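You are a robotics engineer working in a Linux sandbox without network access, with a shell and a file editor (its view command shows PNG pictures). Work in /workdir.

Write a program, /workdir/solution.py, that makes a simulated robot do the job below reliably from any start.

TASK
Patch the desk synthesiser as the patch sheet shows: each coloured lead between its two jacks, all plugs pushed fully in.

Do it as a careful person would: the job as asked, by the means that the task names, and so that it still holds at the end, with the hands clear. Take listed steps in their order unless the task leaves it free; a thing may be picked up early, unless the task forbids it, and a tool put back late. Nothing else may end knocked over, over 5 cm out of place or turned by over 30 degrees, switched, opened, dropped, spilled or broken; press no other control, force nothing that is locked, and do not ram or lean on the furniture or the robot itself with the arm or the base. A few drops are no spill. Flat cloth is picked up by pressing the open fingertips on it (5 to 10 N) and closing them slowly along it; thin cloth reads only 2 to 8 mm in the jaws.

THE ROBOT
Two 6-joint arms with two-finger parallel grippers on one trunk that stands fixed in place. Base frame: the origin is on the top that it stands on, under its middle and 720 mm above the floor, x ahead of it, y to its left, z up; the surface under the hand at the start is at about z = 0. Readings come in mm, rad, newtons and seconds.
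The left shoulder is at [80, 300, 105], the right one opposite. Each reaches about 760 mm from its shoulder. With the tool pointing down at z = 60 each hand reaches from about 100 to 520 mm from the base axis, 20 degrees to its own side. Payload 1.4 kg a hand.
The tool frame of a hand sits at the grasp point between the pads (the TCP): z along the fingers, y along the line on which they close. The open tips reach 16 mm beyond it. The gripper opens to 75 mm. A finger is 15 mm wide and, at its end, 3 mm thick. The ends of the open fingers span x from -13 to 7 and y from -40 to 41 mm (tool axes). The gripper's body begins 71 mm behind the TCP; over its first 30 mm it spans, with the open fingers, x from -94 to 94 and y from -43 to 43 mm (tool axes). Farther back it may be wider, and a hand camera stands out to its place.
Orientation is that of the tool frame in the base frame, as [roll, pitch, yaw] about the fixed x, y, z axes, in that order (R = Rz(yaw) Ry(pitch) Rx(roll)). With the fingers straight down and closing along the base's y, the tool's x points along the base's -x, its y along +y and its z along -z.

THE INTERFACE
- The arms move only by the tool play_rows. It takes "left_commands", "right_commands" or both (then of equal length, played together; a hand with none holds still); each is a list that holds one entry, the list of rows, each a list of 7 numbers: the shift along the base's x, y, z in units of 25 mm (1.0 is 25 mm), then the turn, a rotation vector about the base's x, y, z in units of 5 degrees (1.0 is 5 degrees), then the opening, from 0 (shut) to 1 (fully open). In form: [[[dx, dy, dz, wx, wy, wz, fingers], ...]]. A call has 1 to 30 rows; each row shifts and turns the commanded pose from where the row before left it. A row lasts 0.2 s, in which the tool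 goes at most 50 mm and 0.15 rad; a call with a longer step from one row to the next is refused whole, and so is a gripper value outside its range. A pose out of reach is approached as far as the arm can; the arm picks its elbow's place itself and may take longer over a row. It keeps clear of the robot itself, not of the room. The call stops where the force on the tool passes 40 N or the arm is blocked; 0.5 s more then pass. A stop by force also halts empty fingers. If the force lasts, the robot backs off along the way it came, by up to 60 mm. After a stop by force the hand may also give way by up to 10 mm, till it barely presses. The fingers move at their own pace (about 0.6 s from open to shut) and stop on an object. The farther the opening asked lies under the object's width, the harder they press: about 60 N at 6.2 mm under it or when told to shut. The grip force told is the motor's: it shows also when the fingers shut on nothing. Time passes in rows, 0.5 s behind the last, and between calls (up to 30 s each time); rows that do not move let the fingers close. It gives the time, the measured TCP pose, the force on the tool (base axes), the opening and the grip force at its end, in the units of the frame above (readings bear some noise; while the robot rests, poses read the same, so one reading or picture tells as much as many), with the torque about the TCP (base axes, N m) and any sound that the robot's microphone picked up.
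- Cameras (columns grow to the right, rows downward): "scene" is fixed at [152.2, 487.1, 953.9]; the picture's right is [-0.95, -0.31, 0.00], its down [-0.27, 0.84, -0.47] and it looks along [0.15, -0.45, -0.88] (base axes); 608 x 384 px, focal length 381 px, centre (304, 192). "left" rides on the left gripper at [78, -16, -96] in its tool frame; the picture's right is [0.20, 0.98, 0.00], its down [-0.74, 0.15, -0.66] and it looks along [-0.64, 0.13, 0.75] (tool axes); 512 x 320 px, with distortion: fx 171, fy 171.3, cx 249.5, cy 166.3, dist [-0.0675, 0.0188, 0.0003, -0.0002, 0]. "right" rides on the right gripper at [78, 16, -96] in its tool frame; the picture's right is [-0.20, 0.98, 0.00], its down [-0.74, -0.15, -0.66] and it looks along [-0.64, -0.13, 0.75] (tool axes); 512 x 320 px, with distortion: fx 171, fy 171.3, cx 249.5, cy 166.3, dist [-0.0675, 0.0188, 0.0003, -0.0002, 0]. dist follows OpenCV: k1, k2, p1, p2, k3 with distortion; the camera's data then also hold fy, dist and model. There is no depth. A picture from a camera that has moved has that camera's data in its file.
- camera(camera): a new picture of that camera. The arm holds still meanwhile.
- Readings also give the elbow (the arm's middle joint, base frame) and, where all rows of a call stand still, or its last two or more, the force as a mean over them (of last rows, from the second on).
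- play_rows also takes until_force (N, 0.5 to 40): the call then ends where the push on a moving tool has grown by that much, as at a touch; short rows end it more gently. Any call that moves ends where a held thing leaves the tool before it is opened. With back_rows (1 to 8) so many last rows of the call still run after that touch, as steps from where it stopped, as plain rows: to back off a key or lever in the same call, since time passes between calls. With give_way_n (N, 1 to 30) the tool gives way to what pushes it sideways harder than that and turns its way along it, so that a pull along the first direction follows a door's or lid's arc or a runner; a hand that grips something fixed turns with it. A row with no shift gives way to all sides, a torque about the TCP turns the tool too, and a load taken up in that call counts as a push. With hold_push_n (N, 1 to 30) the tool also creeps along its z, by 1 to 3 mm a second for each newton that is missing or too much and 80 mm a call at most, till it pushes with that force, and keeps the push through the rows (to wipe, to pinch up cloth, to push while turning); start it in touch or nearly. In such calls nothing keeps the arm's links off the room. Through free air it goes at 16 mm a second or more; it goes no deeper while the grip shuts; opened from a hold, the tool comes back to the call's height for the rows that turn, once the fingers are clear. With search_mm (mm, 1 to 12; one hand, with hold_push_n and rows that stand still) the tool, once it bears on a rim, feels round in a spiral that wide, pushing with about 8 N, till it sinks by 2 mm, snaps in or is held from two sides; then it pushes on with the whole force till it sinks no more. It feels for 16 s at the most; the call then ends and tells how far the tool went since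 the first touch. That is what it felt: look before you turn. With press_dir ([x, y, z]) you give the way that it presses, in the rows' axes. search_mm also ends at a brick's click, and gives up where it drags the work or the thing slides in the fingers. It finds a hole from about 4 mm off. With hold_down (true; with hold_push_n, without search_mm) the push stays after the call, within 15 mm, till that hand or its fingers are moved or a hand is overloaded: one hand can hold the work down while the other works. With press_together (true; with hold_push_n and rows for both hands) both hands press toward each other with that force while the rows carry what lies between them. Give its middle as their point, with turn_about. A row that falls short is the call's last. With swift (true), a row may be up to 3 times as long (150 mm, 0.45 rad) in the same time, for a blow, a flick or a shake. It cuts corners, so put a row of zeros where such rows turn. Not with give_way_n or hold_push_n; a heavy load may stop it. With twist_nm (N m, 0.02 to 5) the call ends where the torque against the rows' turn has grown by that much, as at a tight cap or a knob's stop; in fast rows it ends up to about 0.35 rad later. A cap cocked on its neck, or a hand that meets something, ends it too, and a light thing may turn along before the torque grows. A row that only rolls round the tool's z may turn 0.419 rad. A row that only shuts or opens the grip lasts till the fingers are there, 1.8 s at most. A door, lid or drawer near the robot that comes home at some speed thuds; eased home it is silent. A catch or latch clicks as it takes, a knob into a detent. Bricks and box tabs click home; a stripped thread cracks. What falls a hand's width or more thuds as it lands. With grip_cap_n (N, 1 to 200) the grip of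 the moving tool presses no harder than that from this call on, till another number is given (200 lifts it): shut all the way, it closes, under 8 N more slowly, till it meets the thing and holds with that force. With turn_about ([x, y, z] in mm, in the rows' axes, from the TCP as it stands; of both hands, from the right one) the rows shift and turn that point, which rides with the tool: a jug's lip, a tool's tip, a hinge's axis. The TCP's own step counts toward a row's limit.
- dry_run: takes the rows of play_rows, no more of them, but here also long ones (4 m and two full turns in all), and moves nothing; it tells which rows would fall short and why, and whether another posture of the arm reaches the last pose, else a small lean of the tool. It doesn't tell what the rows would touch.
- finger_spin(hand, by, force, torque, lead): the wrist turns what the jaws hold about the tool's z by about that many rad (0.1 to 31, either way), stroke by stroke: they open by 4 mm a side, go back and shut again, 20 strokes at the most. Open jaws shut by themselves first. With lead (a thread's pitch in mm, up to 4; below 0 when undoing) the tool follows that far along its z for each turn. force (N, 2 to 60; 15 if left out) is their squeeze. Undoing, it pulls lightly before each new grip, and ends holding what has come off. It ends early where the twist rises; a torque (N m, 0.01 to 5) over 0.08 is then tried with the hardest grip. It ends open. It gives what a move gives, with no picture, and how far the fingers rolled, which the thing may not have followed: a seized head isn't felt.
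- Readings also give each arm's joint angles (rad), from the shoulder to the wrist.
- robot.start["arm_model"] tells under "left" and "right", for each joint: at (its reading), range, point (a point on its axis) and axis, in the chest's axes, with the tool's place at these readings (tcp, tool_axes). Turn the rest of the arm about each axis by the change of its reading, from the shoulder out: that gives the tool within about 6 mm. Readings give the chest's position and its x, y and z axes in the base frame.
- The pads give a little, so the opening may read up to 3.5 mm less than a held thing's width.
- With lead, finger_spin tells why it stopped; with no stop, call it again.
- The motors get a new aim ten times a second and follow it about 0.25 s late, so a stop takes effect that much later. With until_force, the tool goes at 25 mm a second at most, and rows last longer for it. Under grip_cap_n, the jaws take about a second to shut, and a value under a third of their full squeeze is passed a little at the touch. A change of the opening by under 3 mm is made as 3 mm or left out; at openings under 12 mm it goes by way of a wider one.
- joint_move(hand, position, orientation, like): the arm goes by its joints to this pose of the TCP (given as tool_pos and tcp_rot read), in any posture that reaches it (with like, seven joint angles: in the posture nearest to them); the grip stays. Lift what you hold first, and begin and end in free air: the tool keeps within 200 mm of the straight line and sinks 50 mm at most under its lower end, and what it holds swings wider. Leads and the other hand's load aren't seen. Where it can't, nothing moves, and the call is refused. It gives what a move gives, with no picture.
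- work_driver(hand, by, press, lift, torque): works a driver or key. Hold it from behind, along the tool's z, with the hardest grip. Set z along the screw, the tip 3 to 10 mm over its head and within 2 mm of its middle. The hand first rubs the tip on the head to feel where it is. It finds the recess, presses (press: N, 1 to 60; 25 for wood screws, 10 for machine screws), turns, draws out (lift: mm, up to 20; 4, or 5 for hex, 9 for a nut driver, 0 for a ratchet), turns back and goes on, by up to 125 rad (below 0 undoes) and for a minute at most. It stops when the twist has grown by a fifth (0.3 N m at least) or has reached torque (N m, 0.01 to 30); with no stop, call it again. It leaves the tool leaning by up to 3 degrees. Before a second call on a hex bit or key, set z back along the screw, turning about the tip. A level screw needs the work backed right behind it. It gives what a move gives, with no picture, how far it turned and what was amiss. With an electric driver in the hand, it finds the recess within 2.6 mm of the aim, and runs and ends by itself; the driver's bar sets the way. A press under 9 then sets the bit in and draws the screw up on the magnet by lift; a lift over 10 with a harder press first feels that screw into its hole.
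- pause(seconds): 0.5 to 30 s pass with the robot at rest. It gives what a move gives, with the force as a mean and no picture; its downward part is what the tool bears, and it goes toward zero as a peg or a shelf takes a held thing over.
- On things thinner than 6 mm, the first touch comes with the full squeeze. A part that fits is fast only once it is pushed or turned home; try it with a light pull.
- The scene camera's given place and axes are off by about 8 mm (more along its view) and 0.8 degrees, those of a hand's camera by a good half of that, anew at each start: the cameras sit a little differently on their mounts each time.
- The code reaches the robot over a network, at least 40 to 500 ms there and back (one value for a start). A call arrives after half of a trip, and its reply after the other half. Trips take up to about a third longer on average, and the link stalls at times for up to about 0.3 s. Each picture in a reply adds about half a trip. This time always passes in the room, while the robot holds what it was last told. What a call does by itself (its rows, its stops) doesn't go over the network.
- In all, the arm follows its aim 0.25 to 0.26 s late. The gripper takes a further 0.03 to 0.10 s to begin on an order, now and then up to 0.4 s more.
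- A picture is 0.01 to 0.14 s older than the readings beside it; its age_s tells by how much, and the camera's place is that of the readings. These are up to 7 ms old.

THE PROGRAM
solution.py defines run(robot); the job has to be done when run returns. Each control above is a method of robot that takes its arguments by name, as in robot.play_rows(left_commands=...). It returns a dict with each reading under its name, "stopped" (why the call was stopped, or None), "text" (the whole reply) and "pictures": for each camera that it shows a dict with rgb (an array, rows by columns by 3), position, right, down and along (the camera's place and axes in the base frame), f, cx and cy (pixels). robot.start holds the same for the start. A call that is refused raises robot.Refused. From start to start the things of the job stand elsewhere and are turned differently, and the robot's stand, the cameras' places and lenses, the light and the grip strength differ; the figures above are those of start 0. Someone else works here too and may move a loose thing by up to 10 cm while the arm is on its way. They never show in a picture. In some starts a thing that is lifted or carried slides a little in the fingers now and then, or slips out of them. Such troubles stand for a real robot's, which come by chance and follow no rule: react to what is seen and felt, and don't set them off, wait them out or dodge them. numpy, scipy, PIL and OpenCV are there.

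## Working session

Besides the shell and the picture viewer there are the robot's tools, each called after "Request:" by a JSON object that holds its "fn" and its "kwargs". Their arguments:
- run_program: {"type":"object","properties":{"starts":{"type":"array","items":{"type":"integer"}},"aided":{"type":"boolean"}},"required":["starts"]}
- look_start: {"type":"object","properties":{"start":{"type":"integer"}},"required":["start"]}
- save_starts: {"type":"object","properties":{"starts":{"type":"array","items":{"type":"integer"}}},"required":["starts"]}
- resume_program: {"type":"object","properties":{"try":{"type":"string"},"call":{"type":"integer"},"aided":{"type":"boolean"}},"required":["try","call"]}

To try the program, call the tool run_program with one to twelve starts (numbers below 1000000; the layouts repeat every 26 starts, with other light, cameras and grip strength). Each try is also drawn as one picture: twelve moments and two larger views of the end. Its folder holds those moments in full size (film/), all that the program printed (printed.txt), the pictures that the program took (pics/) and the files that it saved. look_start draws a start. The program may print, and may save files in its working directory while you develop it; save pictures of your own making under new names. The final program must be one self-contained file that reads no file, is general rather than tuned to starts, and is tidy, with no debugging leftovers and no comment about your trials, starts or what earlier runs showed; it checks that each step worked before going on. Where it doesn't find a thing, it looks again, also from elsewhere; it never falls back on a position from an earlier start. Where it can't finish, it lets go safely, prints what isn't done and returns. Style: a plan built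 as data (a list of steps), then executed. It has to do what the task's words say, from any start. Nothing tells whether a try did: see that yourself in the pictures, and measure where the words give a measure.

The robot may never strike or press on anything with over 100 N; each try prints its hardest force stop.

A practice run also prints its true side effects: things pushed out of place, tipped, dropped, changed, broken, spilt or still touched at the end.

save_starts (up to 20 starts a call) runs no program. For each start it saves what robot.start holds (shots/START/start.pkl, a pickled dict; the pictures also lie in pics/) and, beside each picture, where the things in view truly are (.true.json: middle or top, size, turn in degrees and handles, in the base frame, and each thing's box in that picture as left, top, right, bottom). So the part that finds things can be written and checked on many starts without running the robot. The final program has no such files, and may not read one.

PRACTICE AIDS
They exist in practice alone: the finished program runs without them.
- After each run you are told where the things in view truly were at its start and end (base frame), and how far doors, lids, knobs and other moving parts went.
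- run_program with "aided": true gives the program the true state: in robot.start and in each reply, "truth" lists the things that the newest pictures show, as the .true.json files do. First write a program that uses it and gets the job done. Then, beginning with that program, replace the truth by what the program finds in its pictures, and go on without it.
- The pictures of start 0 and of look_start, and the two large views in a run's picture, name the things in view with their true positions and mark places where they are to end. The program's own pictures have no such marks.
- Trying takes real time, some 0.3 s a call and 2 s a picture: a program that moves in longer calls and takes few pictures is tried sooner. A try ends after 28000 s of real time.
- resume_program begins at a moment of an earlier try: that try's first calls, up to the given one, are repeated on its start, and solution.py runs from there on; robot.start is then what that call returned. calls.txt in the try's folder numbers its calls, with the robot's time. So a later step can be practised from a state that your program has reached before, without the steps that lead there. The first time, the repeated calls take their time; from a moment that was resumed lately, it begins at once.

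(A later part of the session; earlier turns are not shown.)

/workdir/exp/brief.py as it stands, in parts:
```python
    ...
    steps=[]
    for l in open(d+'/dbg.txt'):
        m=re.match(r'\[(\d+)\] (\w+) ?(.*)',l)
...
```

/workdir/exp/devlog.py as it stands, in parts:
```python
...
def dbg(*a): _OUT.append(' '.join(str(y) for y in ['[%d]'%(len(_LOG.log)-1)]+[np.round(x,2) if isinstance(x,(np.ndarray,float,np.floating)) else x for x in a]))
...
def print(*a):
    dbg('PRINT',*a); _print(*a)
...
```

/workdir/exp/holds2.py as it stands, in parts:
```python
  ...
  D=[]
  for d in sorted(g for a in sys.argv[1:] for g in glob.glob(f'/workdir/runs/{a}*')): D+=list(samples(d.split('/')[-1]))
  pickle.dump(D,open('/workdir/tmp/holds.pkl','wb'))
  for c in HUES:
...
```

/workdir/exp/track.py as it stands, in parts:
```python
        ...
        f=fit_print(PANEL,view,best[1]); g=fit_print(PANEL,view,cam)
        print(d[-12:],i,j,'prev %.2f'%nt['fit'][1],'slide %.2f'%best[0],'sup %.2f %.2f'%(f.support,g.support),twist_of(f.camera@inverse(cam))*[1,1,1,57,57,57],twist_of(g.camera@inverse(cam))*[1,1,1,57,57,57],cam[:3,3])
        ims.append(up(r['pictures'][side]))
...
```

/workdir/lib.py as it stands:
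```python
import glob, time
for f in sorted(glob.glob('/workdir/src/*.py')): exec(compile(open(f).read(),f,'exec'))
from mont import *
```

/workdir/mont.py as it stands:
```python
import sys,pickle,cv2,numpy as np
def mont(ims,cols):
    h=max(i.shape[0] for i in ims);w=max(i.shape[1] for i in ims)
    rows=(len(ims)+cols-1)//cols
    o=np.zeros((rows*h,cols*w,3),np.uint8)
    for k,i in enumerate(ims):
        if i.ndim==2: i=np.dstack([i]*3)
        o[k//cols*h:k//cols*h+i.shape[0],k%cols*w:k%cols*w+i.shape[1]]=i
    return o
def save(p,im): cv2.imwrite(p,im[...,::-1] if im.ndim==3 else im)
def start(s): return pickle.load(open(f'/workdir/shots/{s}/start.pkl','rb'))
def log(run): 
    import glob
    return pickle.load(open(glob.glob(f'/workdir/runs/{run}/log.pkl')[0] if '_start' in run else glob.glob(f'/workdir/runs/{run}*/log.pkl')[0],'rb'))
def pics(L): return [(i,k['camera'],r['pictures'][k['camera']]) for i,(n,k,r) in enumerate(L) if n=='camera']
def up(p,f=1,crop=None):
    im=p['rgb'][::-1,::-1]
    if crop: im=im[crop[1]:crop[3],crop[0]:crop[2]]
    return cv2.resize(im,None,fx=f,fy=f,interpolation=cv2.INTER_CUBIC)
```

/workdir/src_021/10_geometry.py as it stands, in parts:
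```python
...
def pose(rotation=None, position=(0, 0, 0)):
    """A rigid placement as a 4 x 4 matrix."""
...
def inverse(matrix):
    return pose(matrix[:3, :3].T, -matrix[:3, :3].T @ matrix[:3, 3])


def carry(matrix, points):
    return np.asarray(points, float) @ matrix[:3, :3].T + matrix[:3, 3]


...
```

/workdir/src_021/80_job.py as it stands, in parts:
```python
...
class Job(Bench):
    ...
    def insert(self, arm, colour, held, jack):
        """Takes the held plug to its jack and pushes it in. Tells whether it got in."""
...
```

```bash
cd /workdir; cat src/20_panel.py src/30_fingers.py; cat > exp/holds3.py <<'E'
import sys; sys.path.insert(0,'/workdir')
from lib import *
np.set_printoptions(linewidth=220,suppress=True,precision=1)
D=pickle.load(open('/workdir/tmp/holds.pkl','rb'))
logs={}
for s in D:
    if not s['run'].startswith(sys.argv[1]): continue
    if s['run'] not in logs: logs={s['run']:log(s['run'])}; txt=open('/workdir/runs/'+s['run']+'/dbg.txt').read().split('\n')
    L=logs[s['run']]; i=s['i']
    est=(s['tool']@s['held'])[:3,3]
    t=min((t for t in L[i][2]['truth'] if t['name']==s['colour']+' plug'),key=lambda t:np.linalg.norm(t['centre']-est))
    ih=s['ihover']
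    downs=[l for l in txt if l.startswith('[') and ih<int(l[1:l.index(']')])<i and (' down ' in l or ' touch ' in l)]
    f=dict(L[i][2]['notes'])['panel']['fit']
    print(s['run'][9:],i,s['side'][0],s['colour'][0],'panelframe',s['true']-s['est'][:3,3],'base',t['centre']-est,'held',s['held'][:3,3],'sup %.2f'%f[-1] if np.isscalar(f[-1]) else '',L[i][2].get('opening',''),[d.split(' ',1)[1] for d in downs[-2:]])
E
python3 exp/holds3.py 021_start3 | cut -c1-220 | head -70
```

```text
# ---------------------------------------------------------------- the front panel and the sheet's diagram of it
# Frame of either print: origin under the middle of the row of jacks, x into it, y to the left, z up along it.

JACK_PITCH, JACK_HEIGHT = 32.0, 30.0
CASE_HALF_WIDTH, CASE_DEPTH, CASE_HEIGHT = 212.0, 135.0, 72.0
MODULES = (("SEQUENCER", ("PITCH", "GATE")), ("OSCILLATOR", ("PITCH", "RAMP", "PULSE")),
           ("FILTER", ("IN", "CUTOFF", "OUT")), ("ENVELOPE", ("GATE", "OUT")), ("AMPLIFIER", ("IN", "LEVEL")))
JACK_NAMES = [f"{module} {label}" for module, labels in MODULES for label in labels]
LABEL_SIZES = {"PITCH": (26, 6.3), "GATE": (26, 7), "RAMP": (26, 6.3), "PULSE": (25.7, 5.7), "IN": (10.5, 7.5),
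               "CUTOFF": (26, 4.6), "OUT": (22.5, 7.6), "LEVEL": (26, 6)}
PRINT_HALF_WIDTH = 196

# Heights are counted from the row of jacks, sizes are (width, height), all in mm.
Print = namedtuple("Print", "top ink frame names_at name_sizes ring title")
PANEL = Print(58, 1, (-24.9, 25.9), -17.7, ((54.2, 6.2), (71.2, 8), (38.5, 8), (53.5, 7), (54, 7)), (8.8, 4, 130), None)
SHEET = Print(106, -1, (-12, 41.4), 31.4, ((56, 6.3), (86.4, 9.5), (50, 9.5), (56, 7), (56, 7)), (14, 8, 200),
              ("PATCH SHEET:", 91, 60, (200, 20.5)))

Fit = namedtuple("Fit", "camera support information")


def jack_point(index):
    return np.array([0.0, (5.5 - index) * JACK_PITCH, JACK_HEIGHT])


@lru_cache(None)
def draw_print(kind, cell):
    """The lettering, frames and jack rings, drawn with square cells of the given size (mm)."""
    scale = 8
    canvas = Image.new("L", (2 * PRINT_HALF_WIDTH * scale, kind.top * scale))
    pen = ImageDraw.Draw(canvas)
    font = ImageFont.load_default(96)

    def box(y, z, size):
        column, row = (PRINT_HALF_WIDTH - y) * scale, (kind.top - JACK_HEIGHT - z) * scale
        return [round(column - size[0] * scale / 2), round(row - size[1] * scale / 2),
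                round(column + size[0] * scale / 2) - 1, round(row + size[1] * scale / 2) - 1]

    def write(words, y, z, size):
        letters = Image.new("L", (900, 140))
        ImageDraw.Draw(letters).text((10, 10), words, 255, font, stroke_width=3)
        left, top, right, bottom = box(y, z, size)
        canvas.paste(letters.crop(letters.getbbox()).resize((right - left + 1, bottom - top + 1)), (left, top))

    first = 0
    for (module, labels), name_size in zip(MODULES, kind.name_sizes):
        middle = jack_point(first + (len(labels) - 1) / 2)[1]
        frame_size = len(labels) * JACK_PITCH - 1.8, kind.frame[1] - kind.frame[0]
        pen.rounded_rectangle(box(middle, sum(kind.frame) / 2, frame_size), 12, None, 255, 6)
        write(module, middle, kind.names_at, name_size)
        for index, label in enumerate(labels, first):
            y = jack_point(index)[1]
            write(label, y, 17.3, LABEL_SIZES[label])
            pen.ellipse(box(y, 0, [kind.ring[0]] * 2), kind.ring[2])
            pen.ellipse(box(y, 0, [kind.ring[1]] * 2), 0)
        first += len(labels)
    if kind.title:
        write(*kind.title)
    size = (round(2 * PRINT_HALF_WIDTH / cell), round(kind.top / cell))
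    return cv2.resize(np.asarray(canvas, np.float32) * kind.ink / 255, size, interpolation=cv2.INTER_AREA)


def print_grid(kind, cell, more_y=0, more_z=0):
    """The points that belong to the cells of draw_print, with a margin (mm)."""
    y = np.arange(PRINT_HALF_WIDTH + more_y - cell / 2, -PRINT_HALF_WIDTH - more_y, -cell)
    z = np.arange(kind.top + more_z - cell / 2, -more_z, -cell)
    return np.stack(np.broadcast_arrays(0.0, y[None, :], z[:, None]), -1)


def detail(image, sigma):
    return blur(image, sigma) - blur(image, 2 * sigma + 2)


def slide_print(kind, view, camera, reach_y, reach_z):
    """Slides the print over the picture. Gives the best match and the camera's pose moved to suit it."""
    cell = 2
    seen, shown = view.sample(view.log_grey, carry(inverse(camera), print_grid(kind, cell, reach_y, reach_z)))
    seen = detail(seen, 0.8) * shown
    seen /= np.sqrt(blur(seen * seen, 4)) + 0.04
    scores = cv2.matchTemplate(seen, detail(draw_print(kind, cell), 0.8), cv2.TM_CCOEFF_NORMED)
    _, best, _, (column, row) = cv2.minMaxLoc(scores)
    return best, pose(None, (0, column * cell - reach_y, row * cell - reach_z)) @ camera


def fit_print(kind, view, camera):
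    """Refines the camera's pose in the print's frame by laying the print over the picture.

    Parts that a hand or a lead hides match badly and get no weight. support is the share that matched.
    """
    start = camera
    prior = np.diag(np.repeat([15, 0.06], 3) ** -2.0)
    for sigma in (3.0, 2.0, 1.3, 0.9):
        cell = 2 if sigma > 2.5 else 1
        grid = print_grid(kind, cell)
        model = detail(draw_print(kind, cell), sigma / cell)
        slope_z, slope_y = (-slope / cell for slope in np.gradient(model))
        window = (3 + 1.5 * sigma) / cell
        model_power = blur(model * model, window) + 1e-4
        for _ in range(6):
            local = carry(inverse(camera), grid)
            seen, shown = view.sample(view.log_grey, local)
            seen = detail(seen, sigma / cell)
            shared, power = blur(seen * model, window), blur(seen * seen, window) + 1e-4
            match = shared / np.sqrt(model_power * power)
            gain = shared / model_power
            trust = ramp(match, 0.35, 0.7) ** 2 * (blur(shown.astype(np.float32), 2) > 0.98)
            sight = grid - camera[:3, 3]
            pixel_area = np.linalg.norm(sight, axis=-1) * local[..., 2] ** 2 / abs(camera[0, 3]) / view.focal[0] ** 2
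            weight = trust / (power * (1.05 - match ** 2)) * cell ** 2 / (30 * (sigma ** 2 + pixel_area))
            along = np.stack([-(slope_y * sight[..., 1] + slope_z * sight[..., 2]) / sight[..., 0],
                              slope_y, slope_z], -1) * gain[..., None]
            along = along @ camera[:3, :3]
            jacobian = np.concatenate([along, np.cross(local, along)], -1).reshape(-1, 6)
            weighted = jacobian * weight.reshape(-1, 1)
            information = weighted.T @ jacobian
            pull = weighted.T @ (seen - gain * model).ravel() - prior @ twist_of(inverse(start) @ camera)
            camera = camera @ nudge(np.linalg.solve(information + prior, pull))
    return Fit(camera, float((trust * model_power).sum() / model_power.sum()), information)


def search_print(kind, view, camera, place, reach, turn, tilt, least_support=0.33):
    """Finds a print within reach (mm), turn and tilt (degrees) of the place it is thought at, or gives None."""
    slide = 2 * round(reach / 2) + 10, 2 * round(2 * tilt + reach * abs(place[0, 2]) / 2) + 10

    def attempt(depth, yaw, roll):
        moved = pose(Rotation.from_euler("xz", [roll, yaw], degrees=True).as_matrix(), (depth, 0, 0))
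        return *slide_print(kind, view, moved @ inverse(place) @ camera, *slide), depth, yaw, roll

    def spread(half, step):
        return np.arange(-round(half / step), round(half / step) + 1) * step

    ranked = sorted((attempt(depth, yaw, roll) for depth in spread(reach, 12) for yaw in spread(turn, 4)
                     for roll in spread(tilt, 3)), key=lambda found: -found[0])
    for _, _, depth, yaw, roll in ranked[:4]:
        finer = (attempt(depth + more, yaw + swing, roll + rock)
                 for more in (-5, 0, 5) for swing in (-2, 0, 2) for rock in (-1.5, 0, 1.5))
        fit = fit_print(kind, view, max(finer, key=lambda found: found[0])[1])
        if fit.support > least_support:
            return fit
    return None
# ---------------------------------------------------------------- the fingers in their own camera

FULL_OPENING = 75.0


def fingertip(side, opening):
    """The corner of a finger's end that its camera sees outermost (tool frame)."""
    return np.array([5.5, side * (opening / 2 + 1.4), 15.5])


def find_fingertip(view, mount, side, opening):
    """The pixel of a fingertip that stands dark against something bright, or None."""
    zoom, reach = 4, 22
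    tip = fingertip(side, opening)
    guess, beyond = view.project(carry(inverse(mount), [tip, tip + (0, -side * 1.5, 10)]))
    outward = unit(beyond - guess)
    corner = np.round(guess).astype(int) - reach
    patch = view.rgb[corner[1]:corner[1] + 2 * reach, corner[0]:corner[0] + 2 * reach].max(-1).astype(np.float32)
    dark, bright = np.percentile(patch, (3, 70))
    if bright < 2 * dark + 30:
        return None
    patch = cv2.resize(patch, None, fx=zoom, fy=zoom, interpolation=cv2.INTER_CUBIC)
    labels, _ = ndimage.label(patch < dark + 0.55 * (bright - dark))
    finger = labels == 1 + np.argmax(np.bincount(labels.ravel())[1:])
    pixels = (np.argwhere(finger)[:, ::-1] + 0.5) / zoom - 0.5 + corner
    along = pixels @ outward
    end = pixels[along > along.max() - 2.5].mean(0)
    end += outward * (along.max() - end @ outward)
    return end if np.abs(end - guess).max() < reach - 3 else None
31 56 r y panelframe [ 0.1  0.3 -0.3] base [-0.9 -0.7 -0.1] held [-1.3  0.  11.4]   ['touch -0.06 [-2.1  1.5  9.8]', 'down [-0.71 -0.82  0.  ] -0.06']
31 79 r y panelframe [ 6.5  0.8 -2.5] base [ 6.3 -1.1 -2.4] held [-0.4 -0.  10.9]   ['touch 0.17 [-3.9 -0.2  9.1]', 'down [-0.66 -0.78  0.23] 0.17']
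31 129 l b panelframe [ 1.2 -0.4 -0.1] base [ 0.7 -1.3 -0.5] held [ 0.7 -0.  10.2]   ['touch 0.48 [-1.1 -0.7  7.2]', 'down [1.26 0.59 0.5 ] 0.48']
31 161 l b panelframe [ 6.8 -0.4 -1.9] base [ 6.2 -1.3 -2. ] held [ 1.1 -0.  10.2]   ['touch 0.41 [-2.4 -0.9  7.4]', 'down [0.03 0.14 0.44] 0.41']
31 206 r g panelframe [ 1.9 -0.6 -0.3] base [ 0.8 -1.5 -0.6] held [ 1.5  0.  10.1]   ['touch 0.52 [-2.1 -0.2  6.8]', 'down [0.62 0.77 0.56] 0.52']
31 229 r g panelframe [ 2. -0.  0.] base [ 0.6 -1.   0.2] held [ 0.6  0.  10.3]   ['touch 0.85 [-0.8  0.4  7.8]', 'down [ 0.49 -0.73  0.87] 0.85']
31 261 l r panelframe [-0.3  0.1 -0.2] base [ 0.6 -0.6 -1.2] held [-0.2  0.  10.5]   ['touch 0.31 [-1.2 -1.   7.9]', 'down [ 0.25 -0.06  0.35] 0.31']
31 284 l r panelframe [-0.1 -0.5  0.2] base [ 0.2 -1.2 -0.5] held [-2.4  0.  11.9]   ['touch -0.9 [-2.1 -1.6  9.7]', 'down [-0.33  0.28 -0.85] -0.9']
31 317 r o panelframe [ 1.7 -0.3 -0.4] base [ 0.4 -0.8 -1. ] held [ 2.5  0.  10.7]   ['touch 0.75 [-3.4  0.  10.4]', 'down [ 0.21 -0.99  0.8 ] 0.75']
31 346 r o panelframe [ 4.8 -0.1 -1.9] base [ 2.9 -0.1 -2. ] held [-0.4 -0.  10.9]   ['touch -0.35 [-1.7  0.1 10.3]', 'down [ 1.1  -1.28 -0.25] -0.35']
31 411 r o panelframe [-1.1  0.1 -0.9] base [-2.6  0.4 -0.9] held [-0.8  0.  11. ]   ['touch -0.56 [-2.8  0.1 12.2]', 'down [ 0.92  0.14 -0.51] -0.56']
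33 58 r y panelframe [-0.2 -0.4 -0.3] base [ 1.2 -5.  -0.3] held [-2.7 -0.  11.9]   ['touch -0.56 [-1.3  0.3  5.7]', 'down [-0.68  0.83 -0.5 ] -0.56']
33 84 r y panelframe [ 0.   0.8 -0.5] base [ 2.4 -4.2 -1.4] held [-1.8 -0.  12.9]   ['touch -0.26 [-2.  -1.9  7. ]', 'down [-1.03  0.62 -0.32] -0.26']
33 108 l r panelframe [ 1.3 -0.2 -0.1] base [ 4.1 -4.6 -0.2] held [ 0.4 -0.  10.5]   ['touch 0.91 [-2.6 -0.9  8.8]', 'down [-0.25  0.26  0.91] 0.91']
33 137 r r panelframe [-0.5  0.6  1.1] base [ 3.2 -5.1 -0. ] held [-1.6 -0.  10.7]   ['touch 0.91 [-2.6 -0.9  8.8]', 'down [-0.25  0.26  0.91] 0.91']
33 195 l r panelframe [ 0.1 -0.2  0.6] base [ 3.6 -5.8  0.4] held [-0.  -0.  10.5]   ['touch 0.36 [-3.3 -1.9 10.1]', 'down [-0.1   0.63  0.37] 0.36']
33 217 l b panelframe [ 2.1 -0.3  0.2] base [ 5.2 -5.8  0.2] held [ 1.5 -0.   9.9]   ['touch 1.68 [-1.1 -1.7  8.7]', 'down [0.14 1.5  1.67] 1.68']
33 243 l b panelframe [ 4.7  0.  -1.3] base [ 6.6 -5.  -1.7] held [ 3.6  0.  11.5]   ['touch 1.27 [-3.3  1.7  9.7]', 'down [-0.16 -0.67  1.24] 1.27']
33 277 r g panelframe [-0.6 -0.4 -0.5] base [-0.  -4.3 -0.5] held [0.5 0.  9.9]   ['touch -0.29 [-2.1  0.2  6.2]', 'down [ 1.52  1.37 -0.24] -0.29']
33 300 r g panelframe [ 0.2 -0.   1. ] base [ 0.1 -4.1  1.2] held [-2.  -0.  11.8]   ['touch -0.91 [-2.6 -0.1  7.8]', 'down [ 0.08  0.95 -0.84] -0.91']
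33 321 r o panelframe [-0.3  0.4  0.2] base [ 0.6 -4.   0.2] held [ 0.1  0.  10.5]   ['touch -0.17 [ 0.  -0.6  5.4]', 'down [ 2.04 -1.33 -0.18] -0.17']
33 345 r o panelframe [-0.6  0.1 -0.1] base [-0.1 -3.9 -0.3] held [-0.5  0.  10.9]   ['touch -0.64 [-1.7  0.1  6.7]', 'down [ 1.22 -0.64 -0.65] -0.64']
34 58 r y panelframe [-0.4  0.   0.5] base [15.8 -4.2  0.3] held [-0.5  0.  10.7]   ['touch -0.7 [-2.8  0.4  8.6]', 'down [ 1.28 -0.36 -0.7 ] -0.7']
34 81 r y panelframe [-1.4 -0.6 -0.1] base [18.6 -5.5 -0.1] held [-1.3 -0.  11.1]   ['touch -0.52 [-1.1  0.2  9.5]', 'down [-0.   -0.12 -0.48] -0.52']
34 105 l b panelframe [ 0.2 -0.9  0.6] base [19.6 -5.6  0.3] held [-0.4 -0.  10.6]   ['touch -0.19 [-1.7 -1.1  9.2]', 'down [-0.07  0.07 -0.15] -0.19']
34 128 l b panelframe [ 4.4 -0.1 -1.7] base [21.7 -5.  -1.8] held [-0.9 -0.  11. ]   ['touch -0.21 [-1.  -0.7  8.4]', 'down [ 0.25 -0.58 -0.22] -0.21']
34 161 r g panelframe [ 5.4 -0.3 -1.9] base [21.4 -4.  -2.5] held [-0.   0.  10.9]   ['touch 0.28 [-1.3  1.6  5.5]', 'down [ 0.19 -0.02  0.31] 0.28']
34 226 r g panelframe [-10.7  -0.1   1.4] base [ 4.7 -4.6  0.9] held [4.7 0.  8.5]   ['touch 2.39 [-0.2 -0.7  2.9]', 'down [ 4.55 -1.77  2.46] 2.0']
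34 284 r g panelframe [ 0.5 -0.3 -0.1] base [17.  -4.5 -1.1] held [-1.2  0.  11.1]   ['touch -0.38 [-0.5  0.3  8.5]', 'down [ 0.12 -0.26 -0.36] -0.38']
34 429 r g panelframe [-1.1 -0.3  0.4] base [15.3 -5.  -0.1] held [-2.2 -0.  13.8]   ['touch -0.93 [-1.1 -0.3  7.8]', 'down [-0.4  -0.81 -0.94] -0.93']
34 451 r o panelframe [-0.4  0.2 -0.4] base [16.1 -4.8 -1.1] held [ 0.1  0.  10.4]   ['touch -0.09 [-2.4  0.7  8.9]', 'down [-0.32 -0.79 -0.08] -0.09']
34 474 r o panelframe [-1.2  0.4  0.7] base [15.2 -4.6  0.1] held [-0.8 -0.  11. ]   ['touch -0.02 [-1.9  0.4  8.6]', 'down [-0.25  0.18  0.  ] -0.02']
34 498 l r panelframe [ 4.1  0.2 -1.4] base [24.6 -3.9 -2.3] held [ 0.3 -0.  10.2]   ['touch 0.23 [ 0.9 -0.1  7.6]', 'down [0.82 0.46 0.24] 0.23']
34 535 l r panelframe [ 6.2 -0.5 -2.3] base [25.5 -4.4 -2.8] held [-0.1  0.  10.7]   ['touch -0.06 [-1.5 -1.4  8.6]', 'down [ 0.12 -0.13 -0.06] -0.06']
34 593 l r panelframe [ 0.6 -0.3  0.3] base [19.3 -5.5 -0.3] held [-2.2  0.  11.3]   ['touch -0.4 [-1.6 -0.3  9.2]', 'down [-0.5   0.1  -0.37] -0.4']
36 67 l b panelframe [0.6 0.3 0.1] base [ 6.5  0.4 -0. ] held [-0.6 -0.  11.2]   ['touch -0.53 [-2.1 -0.4  9. ]', 'down [ 0.85  0.73 -0.5 ] -0.53']
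36 92 l b panelframe [3.9 0.3 0.4] base [ 9.5 -0.3  0.4] held [ 0.8  0.  10.3]   ['touch -0.19 [-1.6 -1.2  8.4]', 'down [ 1.35 -0.63 -0.16] -0.19']
36 149 r y panelframe [ 2.4  0.5 -1.3] base [ 7.3 -0.  -1.6] held [-2.8 -0.  12.1]   ['touch -0.63 [-0.2 -0.5  6. ]', 'down [-0.79  1.6  -0.61] -0.63']
36 245 l r panelframe [ 5.3  0.2 -1.5] base [11.9 -0.3 -1.9] held [ 0.1 -0.  10.7]   ['touch -0.43 [-2.2 -2.   4.1]', 'down [-0.28  0.31 -0.37] -0.43']
36 351 l r panelframe [-1.2  0.   0.8] base [4.1 0.3 0.3] held [-2.   0.  11.8]   ['touch -0.45 [-3.8 -0.3  8.1]', 'down [-0.77 -1.72 -0.44] -0.45']
36 379 r o panelframe [-0.9  0.7  0.1] base [ 7.4 -0.9 -0.3] held [-0.7  0.  10.9]   ['touch -0.48 [-0.7 -0.5  7.9]', 'down [-0.68 -1.76 -0.44] -0.48']
36 403 r o panelframe [-0.9  0.5 -0. ] base [ 5.4 -0.5 -0.2] held [-1.7 -0.  11.5]   ['touch -0.41 [-3.4 -0.4  9. ]', 'down [-0.23  0.07 -0.35] -0.41']
36 671 l r panelframe [ 0.7  0.4 -2.4] base [ 6.6 -0.9 -3.2] held [-0.3  0.  11.7]   ['touch -0.14 [-1.3  1.6  9.4]', 'down [ 1.2  -0.13 -0.19] -0.14']
36 785 l b panelframe [ 1.1 -0.1  0.4] base [ 6.  -0.2 -0.2] held [-1.3 -0.  11.2]   ['touch -0.46 [-0.8  0.7  8.3]', 'down [-0.51 -0.92 -0.4 ] -0.46']
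38 68 l b panelframe [ 2.7 -0.7 -0.9] base [-8.3  4.3 -0.7] held [-1.1 -0.  11.5]   ['touch -1.01 [-0.8 -0.6  8.6]', 'down [ 1.28 -1.25 -1.  ] -1.01']
38 91 l b panelframe [ 0.9 -0.1  0.4] base [-9.4  5.1  0.9] held [-2.2  0.  11.7]   ['touch -1.03 [-1.1 -0.1  8.3]', 'down [-0.4   0.38 -1.01] -1.03']
38 115 r y panelframe [ 1.5 -0.  -0. ] base [-8.6  5.1 -0.1] held [-0.7  0.  10.8]   ['touch 0.25 [-1.4  0.   6.1]', 'down [-1.15  0.99  0.27] 0.25']
38 140 r y panelframe [ 2.   0.6 -1. ] base [-9.   5.1 -1.1] held [-0.9 -0.  10.8]   ['touch -0.15 [-0.6  0.1  7.1]', 'down [ 0.56  1.1  -0.15] -0.15']
38 171 r g panelframe [0.9 0.5 0.5] base [-8.1  4.9  0.3] held [2.2 0.  9.6]   ['touch 0.41 [-0.2  0.7  5.8]', 'down [2.03 0.02 0.45] 0.41']
38 206 r g panelframe [ 4.4  0.8 -1.4] base [-6.   5.9 -1.4] held [-1.1  0.  11.1]   ['touch 0.2 [-0.3  0.7  7.1]', 'down [0.1  0.07 0.22] 0.2']
38 236 r o panelframe [-1.1  0.4  0.9] base [-9.4  5.7  0.7] held [-1.3  0.  11.5]   ['touch -0.24 [-1.9  0.4  6.8]', 'down [-0.09 -0.3  -0.2 ] -0.24']
38 267 r o panelframe [ 7.6 -0.4 -2.1] base [-2.8  5.7 -2.3] held [ 2.8 -0.   9.8]   ['touch 0.22 [-1.2 -3.2 10.3]', 'down [0.27 1.06 0.21] 0.22']
38 291 l r panelframe [-0.7 -0.4  0. ] base [-10.7   5.   -0.3] held [ 0.2 -0.  10.2]   ['touch 1.1 [ 2.9 -0.2  5.5]', 'down [ 0.44 -0.39  1.12] 1.1']
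38 314 l r panelframe [ 5.8  0.1 -0.8] base [-6.2  3.7 -0.9] held [-0.1 -0.  10.7]   ['touch 0.07 [-2.5 -0.9  7.6]', 'down [-0.35 -0.48  0.08] 0.07']
```

```bash
cd /workdir; cat > exp/holds4.py <<'E'
import sys; sys.path.insert(0,'/workdir')
from lib import *
np.set_printoptions(linewidth=220,suppress=True,precision=1)
D=pickle.load(open('/workdir/tmp/holds.pkl','rb'))
logs={}
def rd(r,side): return pose(Rotation.from_euler("xyz", r[f"{side}_tcp_rot"]).as_matrix(), r[f"{side}_tool_pos"])
for s in D:
    if not s['run'].startswith(sys.argv[1]): continue
    e=s['true']-s['est'][:3,3]
    if s['run'] not in logs: logs={s['run']:log(s['run'])}
    L=logs[s['run']]; i=s['i']; ih=s['ihover']; side=s['side']
    if i-ih>16: continue
    seq=[]
    for j in range(ih,i+1):
        n,k,r=L[j]
        if n!='play_rows': continue
        T=rd(r,side)
        ts=[t for t in r.get('truth') or [] if t['name']==s['colour']+' plug']
        if not ts: continue
        t=min(ts,key=lambda t:np.linalg.norm(t['centre']-T[:3,3]))
        if T[2,3]>24 and r[side+'_opening']>13: continue
        p=carry(inverse(T),t['centre'])
        # in leaning frame: along plug, up
        a=math.radians(28); q=np.array([-p[0]*math.cos(a)+p[2]*math.sin(a), -p[0]*math.sin(a)-p[2]*math.cos(a)])
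        seq.append('%d:o%.1f z%.0f(%.1f,%.1f)'%(j,r[side+'_opening'],t['centre'][2],*q))
    print(s['run'][9:],i,side[0],s['colour'][0],e,'*' if e[0]>3.5 else ' ',' '.join(seq))
E
python3 exp/holds4.py 021_start3 | cut -c1-220 | head -70
```

```text
31 56 r y [ 0.1  0.3 -0.3]   49:o28.1 z6(7.7,-5.3) 50:o28.1 z6(7.4,-5.1) 51:o10.5 z7(7.4,-4.1) 52:o10.5 z48(7.2,-5.3) 53:o10.5 z96(3.1,-7.2) 55:o10.5 z31(3.9,-7.4)
31 79 r y [ 6.5  0.8 -2.5] * 72:o28.5 z6(6.1,-6.6) 73:o28.1 z6(6.0,-6.5) 74:o10.5 z6(5.0,-6.5) 75:o10.1 z47(6.7,-7.7) 76:o10.1 z94(5.1,-13.7) 78:o10.1 z30(6.6,-14.0)
31 129 l b [ 1.2 -0.4 -0.1]   122:o28.1 z6(6.8,-15.0) 123:o28.1 z6(7.1,-14.3) 124:o10.5 z6(7.0,-14.3) 125:o10.5 z50(6.6,-15.2) 126:o10.5 z96(8.1,-16.7) 128:o10.5 z33(8.2,-16.7)
31 161 l b [ 6.8 -0.4 -1.9] * 154:o27.7 z6(8.2,-14.6) 155:o28.1 z6(8.3,-14.1) 156:o10.5 z6(7.4,-14.4) 157:o10.1 z47(8.9,-15.8) 158:o10.1 z96(14.1,-19.1) 160:o10.1 z31(14.5,-19.4)
31 206 r g [ 1.9 -0.6 -0.3]   199:o28.5 z6(7.7,-5.3) 200:o28.5 z6(7.8,-5.1) 201:o10.5 z6(7.5,-5.3) 202:o10.5 z44(7.3,-6.3) 203:o10.5 z92(3.5,-7.5) 205:o10.5 z30(4.2,-6.8)
31 229 r g [ 2. -0.  0.]   221:o28.1 z6(7.5,-16.6) 222:o28.1 z6(7.6,-5.3) 223:o28.1 z6(7.7,-5.4) 224:o10.5 z6(7.2,-5.3) 225:o10.5 z44(7.3,-5.7) 226:o10.5 z93(1.7,-7.9) 228:o10.5 z29(2.6,-7.5)
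31 261 l r [-0.3  0.1 -0.2]   254:o28.1 z6(6.3,-14.6) 255:o27.7 z6(6.7,-13.8) 256:o10.5 z6(6.1,-13.7) 257:o10.5 z47(6.9,-14.0) 258:o10.5 z95(6.8,-15.6) 260:o10.5 z31(7.4,-16.2)
31 284 l r [-0.1 -0.5  0.2]   277:o27.7 z6(10.0,-14.6) 278:o27.7 z6(10.3,-14.3) 279:o10.5 z6(10.5,-14.4) 280:o10.5 z49(10.4,-14.5) 281:o10.5 z95(9.8,-15.9) 283:o10.5 z30(10.8,-16.4)
31 317 r o [ 1.7 -0.3 -0.4]   310:o28.5 z6(5.4,-8.5) 311:o28.5 z6(5.4,-8.4) 312:o10.1 z7(5.0,-5.1) 313:o10.1 z44(5.4,-5.9) 314:o10.1 z90(4.6,-7.0) 316:o10.1 z28(4.1,-6.6)
31 346 r o [ 4.8 -0.1 -1.9] * 338:o28.1 z6(4.3,-7.2) 339:o28.1 z6(3.9,-7.0) 340:o10.5 z6(2.7,-7.0) 341:o10.1 z44(4.2,-7.7) 342:o10.1 z48(4.7,-8.6) 343:o10.1 z90(7.2,-8.5) 345:o10.1 z25(7.7,-8.3)
31 411 r o [-1.1  0.1 -0.9]   403:o27.7 z6(4.1,-6.4) 404:o27.7 z6(4.4,-6.2) 405:o10.5 z6(4.9,-6.1) 406:o10.5 z43(3.7,-6.4) 407:o10.5 z47(3.1,-6.9) 408:o10.5 z90(2.9,-6.9) 410:o10.5 z26(2.8,-7.3)
33 58 r y [-0.2 -0.4 -0.3]   51:o27.5 z6(8.8,-10.3) 52:o27.5 z6(8.8,-10.0) 53:o10.4 z6(8.7,-9.9) 54:o10.4 z48(8.8,-10.6) 55:o10.4 z96(9.0,-12.3) 57:o10.4 z32(9.1,-12.1)
33 84 r y [ 0.   0.8 -0.5]   77:o27.7 z6(10.3,-13.6) 78:o27.9 z6(10.6,-12.8) 79:o10.6 z6(10.0,-11.6) 80:o10.6 z50(10.2,-12.3) 81:o10.6 z95(10.1,-15.1) 83:o10.6 z25(8.9,-15.4)
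33 108 l r [ 1.3 -0.2 -0.1]   101:o28.1 z6(6.8,-15.6) 102:o28.1 z6(6.6,-15.2) 103:o10.4 z6(5.7,-15.3) 104:o10.4 z48(5.1,-16.8) 105:o10.3 z93(14.2,-12.0) 107:o10.3 z30(14.6,-12.1)
33 195 l r [ 0.1 -0.2  0.6]   188:o28.1 z6(4.5,-15.9) 189:o28.1 z6(4.6,-15.5) 190:o10.4 z6(3.9,-15.4) 191:o10.4 z50(5.1,-15.2) 192:o10.4 z97(12.0,-12.5) 194:o10.4 z33(11.3,-12.2)
33 217 l b [ 2.1 -0.3  0.2]   210:o28.4 z6(7.1,-13.6) 211:o28.3 z6(7.1,-13.2) 212:o10.6 z6(5.7,-13.3) 213:o10.6 z49(5.9,-13.9) 214:o10.6 z94(13.1,-12.2) 216:o10.6 z33(12.7,-12.2)
33 243 l b [ 4.7  0.  -1.3] * 238:o10.3 z6(7.3,-19.6) 239:o10.3 z60(7.9,-20.5) 240:o10.3 z92(15.7,-15.7) 242:o10.3 z32(15.3,-15.8)
33 277 r g [-0.6 -0.4 -0.5]   270:o28.4 z6(6.9,-10.9) 271:o28.3 z6(6.5,-9.9) 272:o10.4 z6(4.9,-9.6) 273:o10.4 z49(5.3,-9.4) 274:o10.4 z97(4.6,-11.4) 276:o10.4 z34(4.5,-11.7)
33 300 r g [ 0.2 -0.   1. ]   293:o28.3 z6(10.4,-10.5) 294:o28.3 z6(10.1,-10.2) 295:o10.6 z7(10.0,-9.3) 296:o10.6 z54(9.6,-9.9) 297:o10.6 z100(8.9,-12.2) 299:o10.6 z39(7.2,-11.2)
33 321 r o [-0.3  0.4  0.2]   314:o27.5 z6(6.8,-11.7) 315:o27.5 z6(6.7,-9.8) 316:o10.4 z6(6.5,-9.8) 317:o10.4 z48(6.5,-10.4) 318:o10.4 z97(5.6,-11.8) 320:o10.3 z34(6.1,-11.0)
33 345 r o [-0.6  0.1 -0.1]   338:o27.5 z6(8.2,-10.5) 339:o27.5 z6(7.9,-10.2) 340:o10.4 z6(7.4,-10.4) 341:o10.4 z52(7.5,-10.7) 342:o10.4 z99(6.7,-11.7) 344:o10.4 z35(5.7,-12.1)
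34 58 r y [-0.4  0.   0.5]   51:o27.7 z6(6.9,-15.2) 52:o27.7 z6(7.1,-14.8) 53:o10.6 z6(7.1,-14.7) 54:o10.6 z50(7.0,-14.9) 55:o10.6 z97(6.7,-17.4) 57:o10.6 z32(6.9,-16.7)
34 81 r y [-1.4 -0.6 -0.1]   74:o27.7 z6(10.0,-15.3) 75:o27.5 z6(10.3,-14.8) 76:o10.4 z6(9.9,-14.8) 77:o10.4 z49(9.9,-14.6) 78:o10.4 z97(12.4,-20.5) 80:o10.4 z36(12.8,-19.4)
34 105 l b [ 0.2 -0.9  0.6]   100:o10.6 z6(5.8,-24.3) 101:o10.6 z49(6.4,-24.5) 102:o10.6 z97(14.1,-24.7) 104:o10.6 z33(14.5,-23.5)
34 128 l b [ 4.4 -0.1 -1.7] * 123:o10.4 z6(7.2,-22.2) 124:o10.4 z48(8.6,-23.0) 125:o10.4 z95(21.2,-25.9) 127:o10.4 z30(20.5,-26.2)
34 161 r g [ 5.4 -0.3 -1.9] * 154:o28.4 z6(9.7,-14.3) 155:o28.4 z6(9.6,-13.9) 156:o10.4 z6(9.1,-14.3) 157:o10.3 z45(10.8,-15.9) 158:o10.3 z93(10.9,-18.9) 160:o10.3 z29(11.6,-19.2)
34 226 r g [-10.7  -0.1   1.4]   216:o28.3 z16(-16.4,-6.8) 217:o28.3 z16(-12.4,-7.7) 221:o10.4 z10(-17.7,-16.1) 222:o10.4 z53(-16.2,-16.0) 223:o10.4 z95(-10.7,-15.0) 225:o10.4 z34(-10.7,-14.5)
34 284 r g [ 0.5 -0.3 -0.1]   277:o27.9 z6(11.0,-16.1) 278:o27.7 z6(11.1,-15.8) 279:o10.4 z6(10.3,-15.8) 280:o10.4 z47(9.6,-15.6) 281:o10.4 z92(7.1,-15.1) 283:o10.4 z30(7.7,-16.2)
34 429 r g [-1.1 -0.3  0.4]   422:o27.5 z6(8.2,-15.1) 423:o27.5 z6(8.2,-14.5) 424:o10.6 z6(9.1,-12.9) 425:o10.6 z45(8.5,-13.0) 426:o10.6 z89(8.1,-19.2) 428:o10.6 z28(8.5,-19.0)
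34 451 r o [-0.4  0.2 -0.4]   443:o27.5 z6(10.8,-12.7) 444:o27.5 z6(10.8,-12.3) 445:o10.6 z6(7.8,-12.4) 446:o10.6 z42(8.4,-13.7) 447:o10.6 z49(7.4,-13.1) 448:o10.6 z90(4.4,-15.7) 450:o10.6 z27(5.6,-15.9)
34 474 r o [-1.2  0.4  0.7]   467:o27.7 z6(6.9,-14.5) 468:o27.7 z6(7.0,-14.0) 469:o10.4 z6(7.0,-14.1) 470:o10.4 z45(7.0,-14.4) 471:o10.4 z93(5.2,-15.9) 473:o10.4 z30(5.6,-15.7)
34 498 l r [ 4.1  0.2 -1.4] * 493:o10.4 z6(4.1,-23.7) 494:o10.3 z47(5.8,-25.4) 495:o10.3 z92(14.6,-26.2) 497:o10.3 z29(15.2,-25.9)
34 535 l r [ 6.2 -0.5 -2.3] * 530:o10.4 z6(3.7,-23.2) 531:o10.3 z45(4.8,-25.0) 532:o10.3 z93(17.5,-26.4) 534:o10.3 z28(19.0,-26.6)
34 593 l r [ 0.6 -0.3  0.3]   588:o10.6 z7(16.0,-20.5) 589:o10.6 z47(15.7,-21.9) 590:o10.6 z95(14.4,-23.3) 592:o10.6 z29(15.1,-23.4)
36 67 l b [0.6 0.3 0.1]   60:o28.1 z6(10.8,-11.7) 61:o27.9 z6(11.0,-11.4) 62:o10.4 z6(10.5,-11.6) 63:o10.4 z49(11.1,-12.1) 64:o10.4 z96(8.2,-12.3) 66:o10.4 z31(7.8,-12.6)
36 92 l b [3.9 0.3 0.4] * 85:o27.6 z6(12.2,-14.2) 86:o27.6 z6(11.3,-12.6) 87:o10.7 z7(9.7,-11.8) 88:o10.7 z47(9.4,-13.1) 89:o10.7 z93(9.4,-14.0) 91:o10.7 z31(9.4,-12.9)
36 149 r y [ 2.4  0.5 -1.3]   141:o28.3 z6(9.8,-11.9) 142:o28.3 z6(9.9,-11.8) 143:o10.4 z6(10.1,-12.0) 144:o10.3 z42(11.6,-13.1) 145:o10.4 z48(12.3,-13.0) 146:o10.4 z92(11.2,-19.8) 148:o10.4 z27(11.0,-20.2)
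36 245 l r [ 5.3  0.2 -1.5] * 238:o27.8 z6(9.6,-13.1) 239:o27.8 z6(9.5,-12.9) 240:o10.4 z6(8.7,-13.2) 241:o10.3 z51(10.3,-14.5) 242:o10.3 z100(12.1,-14.1) 244:o10.3 z35(12.7,-13.9)
36 351 l r [-1.2  0.   0.8]   344:o28.3 z7(8.4,-10.6) 345:o28.3 z7(8.6,-10.2) 346:o10.7 z7(7.6,-10.4) 347:o10.7 z53(7.5,-11.2) 348:o10.7 z101(6.5,-11.2) 350:o10.7 z38(6.7,-11.5)
36 379 r o [-0.9  0.7  0.1]   371:o27.9 z6(9.8,-11.2) 372:o27.9 z6(10.0,-10.7) 373:o10.7 z6(9.7,-10.7) 374:o10.7 z42(9.7,-10.5) 375:o10.7 z44(9.2,-11.4) 376:o10.7 z90(6.4,-16.5) 378:o10.7 z25(8.7,-16.7)
36 403 r o [-0.9  0.5 -0. ]   395:o27.9 z6(7.0,-14.1) 396:o27.6 z6(7.0,-13.3) 397:o10.7 z6(6.4,-13.3) 398:o10.7 z43(5.9,-13.3) 399:o10.7 z47(6.2,-13.4) 400:o10.7 z89(8.7,-17.5) 402:o10.7 z26(8.4,-18.0)
36 671 l r [ 0.7  0.4 -2.4]   663:o28.1 z6(8.4,-14.8) 664:o27.9 z6(8.3,-14.4) 665:o10.7 z6(8.6,-13.6) 666:o10.7 z31(7.6,-15.5) 667:o10.7 z48(8.5,-16.1) 668:o10.7 z86(8.4,-15.8) 670:o10.7 z38(8.4,-15.3)
36 785 l b [ 1.1 -0.1  0.4]   778:o28.1 z6(6.0,-13.5) 779:o27.9 z6(6.1,-13.2) 780:o10.7 z6(4.7,-13.1) 781:o10.7 z47(5.7,-13.9) 782:o10.7 z92(6.3,-13.4) 784:o10.7 z33(8.0,-13.2)
38 68 l b [ 2.7 -0.7 -0.9]   61:o28.4 z6(5.2,-7.0) 62:o28.4 z6(5.4,-6.7) 63:o10.4 z6(5.5,-6.9) 64:o10.4 z51(5.6,-6.8) 65:o10.4 z95(6.1,-6.5) 67:o10.4 z31(7.5,-7.4)
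38 91 l b [ 0.9 -0.1  0.4]   84:o28.1 z6(7.9,-8.6) 85:o27.7 z6(7.3,-7.2) 86:o10.4 z6(7.2,-7.1) 87:o10.4 z49(6.9,-7.4) 88:o10.4 z98(4.9,-7.9) 90:o10.4 z34(5.6,-7.1)
38 115 r y [ 1.5 -0.  -0. ]   108:o28.4 z6(9.9,-7.7) 109:o28.4 z6(9.8,-7.4) 110:o10.4 z6(9.0,-7.4) 111:o10.4 z47(10.2,-7.7) 112:o10.4 z98(6.9,-8.6) 114:o10.4 z34(6.7,-9.2)
38 140 r y [ 2.   0.6 -1. ]   133:o28.4 z6(6.5,-8.2) 134:o28.4 z6(6.4,-7.9) 135:o10.4 z6(6.2,-7.7) 136:o10.4 z48(8.2,-9.0) 137:o10.4 z100(7.4,-13.3) 139:o10.4 z34(7.2,-13.9)
38 171 r g [0.9 0.5 0.5]   164:o28.4 z6(7.5,-9.1) 165:o28.4 z6(7.3,-7.6) 166:o10.4 z6(5.1,-7.9) 167:o10.4 z48(5.7,-7.5) 168:o10.4 z96(4.1,-8.3) 170:o10.4 z33(4.0,-8.4)
38 206 r g [ 4.4  0.8 -1.4] * 199:o28.1 z6(8.0,-7.5) 200:o28.1 z6(7.9,-7.2) 201:o10.4 z6(7.9,-7.2) 202:o10.4 z48(8.8,-8.1) 203:o10.4 z96(9.8,-10.9) 205:o10.4 z30(9.8,-10.8)
38 236 r o [-1.1  0.4  0.9]   229:o28.4 z6(9.5,-8.5) 230:o28.4 z6(9.5,-7.0) 231:o10.4 z6(8.5,-7.3) 232:o10.4 z49(8.7,-7.0) 233:o10.4 z94(6.6,-8.0) 235:o10.4 z32(6.8,-7.5)
38 267 r o [ 7.6 -0.4 -2.1] * 260:o27.7 z6(15.6,-11.1) 261:o27.7 z6(15.3,-10.2) 262:o10.4 z7(15.9,-10.4) 263:o10.4 z51(15.1,-11.4) 264:o10.4 z96(8.2,-10.9) 266:o10.4 z33(8.8,-11.6)
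38 291 l r [-0.7 -0.4  0. ]   283:o27.7 z6(9.6,-17.3) 284:o27.7 z6(9.2,-5.1) 285:o27.7 z6(9.3,-4.9) 286:o10.4 z6(9.3,-4.6) 287:o10.4 z48(8.3,-5.0) 288:o10.4 z99(5.6,-3.9) 290:o10.4 z33(6.7,-4.7)
38 314 l r [ 5.8  0.1 -0.8] * 306:o28.1 z6(14.2,-17.1) 307:o28.1 z6(12.8,-4.1) 308:o28.1 z6(12.8,-3.9) 309:o10.4 z6(13.0,-3.9) 310:o10.4 z49(12.7,-4.3) 311:o10.4 z97(9.6,-6.6) 313:o10.4 z32(9.8,-6.4)
```

```bash
cd /workdir; ls runs | sed 's/_start.*//' | sort | uniq -c | tr '\n' ' '; for v in src_014 src_017 src_018 src_020; do echo == $v; grep -h -A12 'def poke' $v/*.py | head -24; done; grep -h -E 'aimed|press|stuck' runs/014_start*/dbg.txt | head -60
```

```text
      1 002       1 004       1 005       4 006       1 007       1 008       1 009       2 010       3 011       1 012       1 013       3 014       1 015       1 016      12 017      12 018       1 019      12 020      12 021 == src_014
    def poke(self, aside):
        """Lines the pin up, brings it to the panel without force, then pushes. Tells whether it snapped home."""
        self.aside = aside
        for _ in range(3):
            self.arm.shift(self.goal(-5))
            if np.linalg.norm(self.tip()[1:] - aside) < 1.2:
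                break
        dbg('aimed',aside,self.tip())
        self.arm.note_slack()
        return self.press((3, 0), (3, 0), (9, 11), (15, 16))

    def push_home(self):
        """Pushes a plug that is in its jack harder and harder until it snaps."""
== src_017
    def poke(self, aside):
        """Lines the pin up, brings it to the panel without force, then pushes. Tells whether it snapped home."""
        self.aside = aside
        for _ in range(3):
            self.arm.shift(self.goal(-5))
            if np.linalg.norm(self.tip()[1:] - aside) < 1.2:
                break
        dbg('aimed',aside,self.tip())
        self.arm.note_slack()
        return self.press((3, 0), (3, 0), (9, 11), (15, 16))

    def push_home(self):
        """Pushes a plug that is in its jack harder and harder until it snaps."""
== src_018
    def poke(self, aside):
        """Lines the pin up, brings it to the panel without force, then pushes. Tells whether it snapped home."""
        self.aside = aside
        for _ in range(3):
            self.arm.shift(self.goal(-5))
            if np.linalg.norm(self.tip()[1:] - aside) < 1.2:
                break
        dbg('aimed',aside,self.tip())
        self.arm.note_slack()
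        return self.press((3, 0), (3, 0), (9, 11), *[(15, 16)] * 3, (12, LIGHT_PUSH))

    def push_home(self, *forces):
        """Pushes a plug that is in its jack harder and harder, until it snaps or the synthesiser gives way."""
== src_020
    def poke(self, aside):
        """Steers the pin to the panel in short steps, then pushes. Tells whether it snapped home."""
        self.aside = aside
        for depth in (-9, -6, -3, 0.5, 1.5, 1.5):
            if depth < 1 or np.linalg.norm(self.tip()[1:] - aside) > 1.2:
                self.arm.shift(self.goal(depth))
                dbg('aimed',depth,aside,self.tip())
        self.arm.note_slack()
        return self.press((4, 2), (9, 11), *[(15, 16)] * 3, (12, LIGHT_PUSH))

    def push(self, force):
        depth = self.tip()[0]
        return self.press(*[(depth + 2, force)] * 3, (depth, LIGHT_PUSH), downward=0.2)
[68] aimed [0. 0.] [-4.63  0.74 -1.63]
[69] press (15, 16) [15.2  -0.    1.75] [-16.4   1.5  -4.1] snap
[70] press (np.float64(10.402638082036535), 0) [11.21  0.08  0.31] [ 0.6  0.1 -1.3] 
[93] aimed [0. 0.] [-4.66 -0.97 -0.96]
[94] press (15, 16) [12.7   0.56  1.43] [-17.4   3.6  -1.7] 
[95] stuck [11.83  0.02  0.09]
[96] press (np.float64(14.702920167145361), 15) [16.16  0.54  1.23] [-15.3   2.    0.7] 
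[97] press (np.float64(18.16145430709472), 19) [17.26  0.72  1.63] [-21.3   2.1  -0.3] 
[98] press (np.float64(19.262851750962025), 23) [18.15  0.48  1.93] [-25.2   2.1   0.3] 
[99] press (np.float64(11.250873970550288), 0) [11.61 -0.14  0.08] [ 0.6  0.1 -0.6] 
[119] aimed [0. 0.] [-4.7   0.38 -1.14]
[120] press (15, 16) [18.71  0.37  0.73] [-16.6   0.9  -2. ] snap
[121] press (np.float64(13.912633408372162), 0) [14.78  0.16 -1.42] [ 0.5  0.3 -2. ] 
[145] aimed [0. 0.] [-3.99  0.11  0.02]
[146] press (15, 16) [15.57 -0.42  1.39] [-17.5   2.1   0.6] snap
[147] press (np.float64(10.77072784369026), 0) [11.61 -0.08 -0.26] [ 1.2 -0.4  0. ] 
[165] aimed [0. 0.] [-4.2   0.6   0.83]
[166] press (15, 16) [19.63 -3.97  2.2 ] [-17.4  -0.7  -1.1] snap
[167] press (np.float64(14.830271432892207), 0) [15.02 -0.26 -0.16] [-0.5 -1.7  1.5] 
[189] aimed [0. 0.] [-4.75  0.03 -0.73]
[190] press (15, 16) [18.   -3.74  1.98] [-17.3  -2.   -1.3] snap
[191] press (np.float64(13.20135770768523), 0) [13.28 -0.61  0.06] [0.  1.7 0.2] 
[208] aimed [0. 0.] [-5.11 -0.22 -0.34]
[209] press (15, 16) [19.18 -5.14  2.56] [-16.4  -1.1  -0.9] snap
[210] press (np.float64(14.376628285502804), 0) [13.78 -0.47  0.85] [-0.1  0.6 -0.5] 
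[243] aimed [0. 0.] [-6.89  0.14  0.25]
[244] press (15, 16) [11.75 -4.17  1.07] [-18.6  -2.7   0.8] 
[245] stuck [2.04 2.65 0.33]
[246] press (-7, 0) [-4.78 -0.11 -6.99] [0.2 1.7 0.2] 
[247] aimed [0. 0.] [-5.11 -0.34  0.68]
[248] press (15, 16) [ 9.28 -3.25  8.8 ] [-18.8  -2.    3.2] 
[249] stuck [-0.23  3.44  8.3 ]
[250] press (-7, 0) [-6.48  0.32 -1.97] [0.9 0.4 0.2] 
[251] aimed [0. 0.] [-5.92  0.08 -0.46]
[252] press (15, 16) [ 8.94 -3.62  8.94] [-18.4  -2.    0. ] 
[253] stuck [-0.55  3.02  8.32]
[254] press (-7, 0) [-8.72 -0.46 -0.09] [ 1.6  1.9 -0.4] 
[255] aimed [0. 0.] [-5.81  0.12  1.01]
[256] press (15, 16) [ 9.12 -3.76  7.43] [-18.3  -1.   -0.3] 
[257] stuck [-0.49  3.09  6.82]
[258] press (-7, 0) [-6.36  0.01 -0.86] [1.  1.4 0. ] 
[259] aimed [0. 0.] [-5.2  -0.79 -0.61]
[260] press (15, 16) [ 9.11 -3.21  9.93] [-18.1  -0.6  -0.2] 
[261] stuck [-0.5   3.31  9.32]
[262] press (-7, 0) [-6.81 -0.26  0.14] [0.8 1.2 0.7] 
[263] aimed [0. 0.] [-6.3  -0.52  0.06]
[264] press (15, 16) [ 9.26 -2.07  9.21] [-17.8  -2.    1.2] 
[265] stuck [-0.56  4.7   8.79]
[266] press (-7, 0) [-5.07 -0.38 -0.57] [-1.  -1.  -0.7] 
[267] aimed [0. 0.] [-5.09 -0.33 -0.05]
[268] press (15, 16) [ 9.09 -2.01 10.15] [-17.6  -1.7   0.9] 
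[269] stuck [-0.46  4.58  9.86]
[270] press (-7, 0) [-8.56  1.71 -0.17] [ 0.1  1.4 -0.5] 
[273] aimed [0. 0.] [-5.74  0.03  1.03]
[274] press (15, 16) [ 9.31 -4.56  3.22] [-18.5  -2.2   1.6] 
[275] stuck [-0.6   2.09  2.63]
[276] press (-7, 0) [-5.65 -2.05 -7.15] [2.1 1.9 0.5] 
[301] aimed [0. 0.] [-3.93 -0.53  0.66]
[302] press (15, 16) [17.31 -0.73  1.45] [-16.2   1.   -0.1] snap
[303] press (np.float64(12.514161388432601), 0) [13.16 -1.34 -0.46] [ 1.2  0.7 -0.1] 
```

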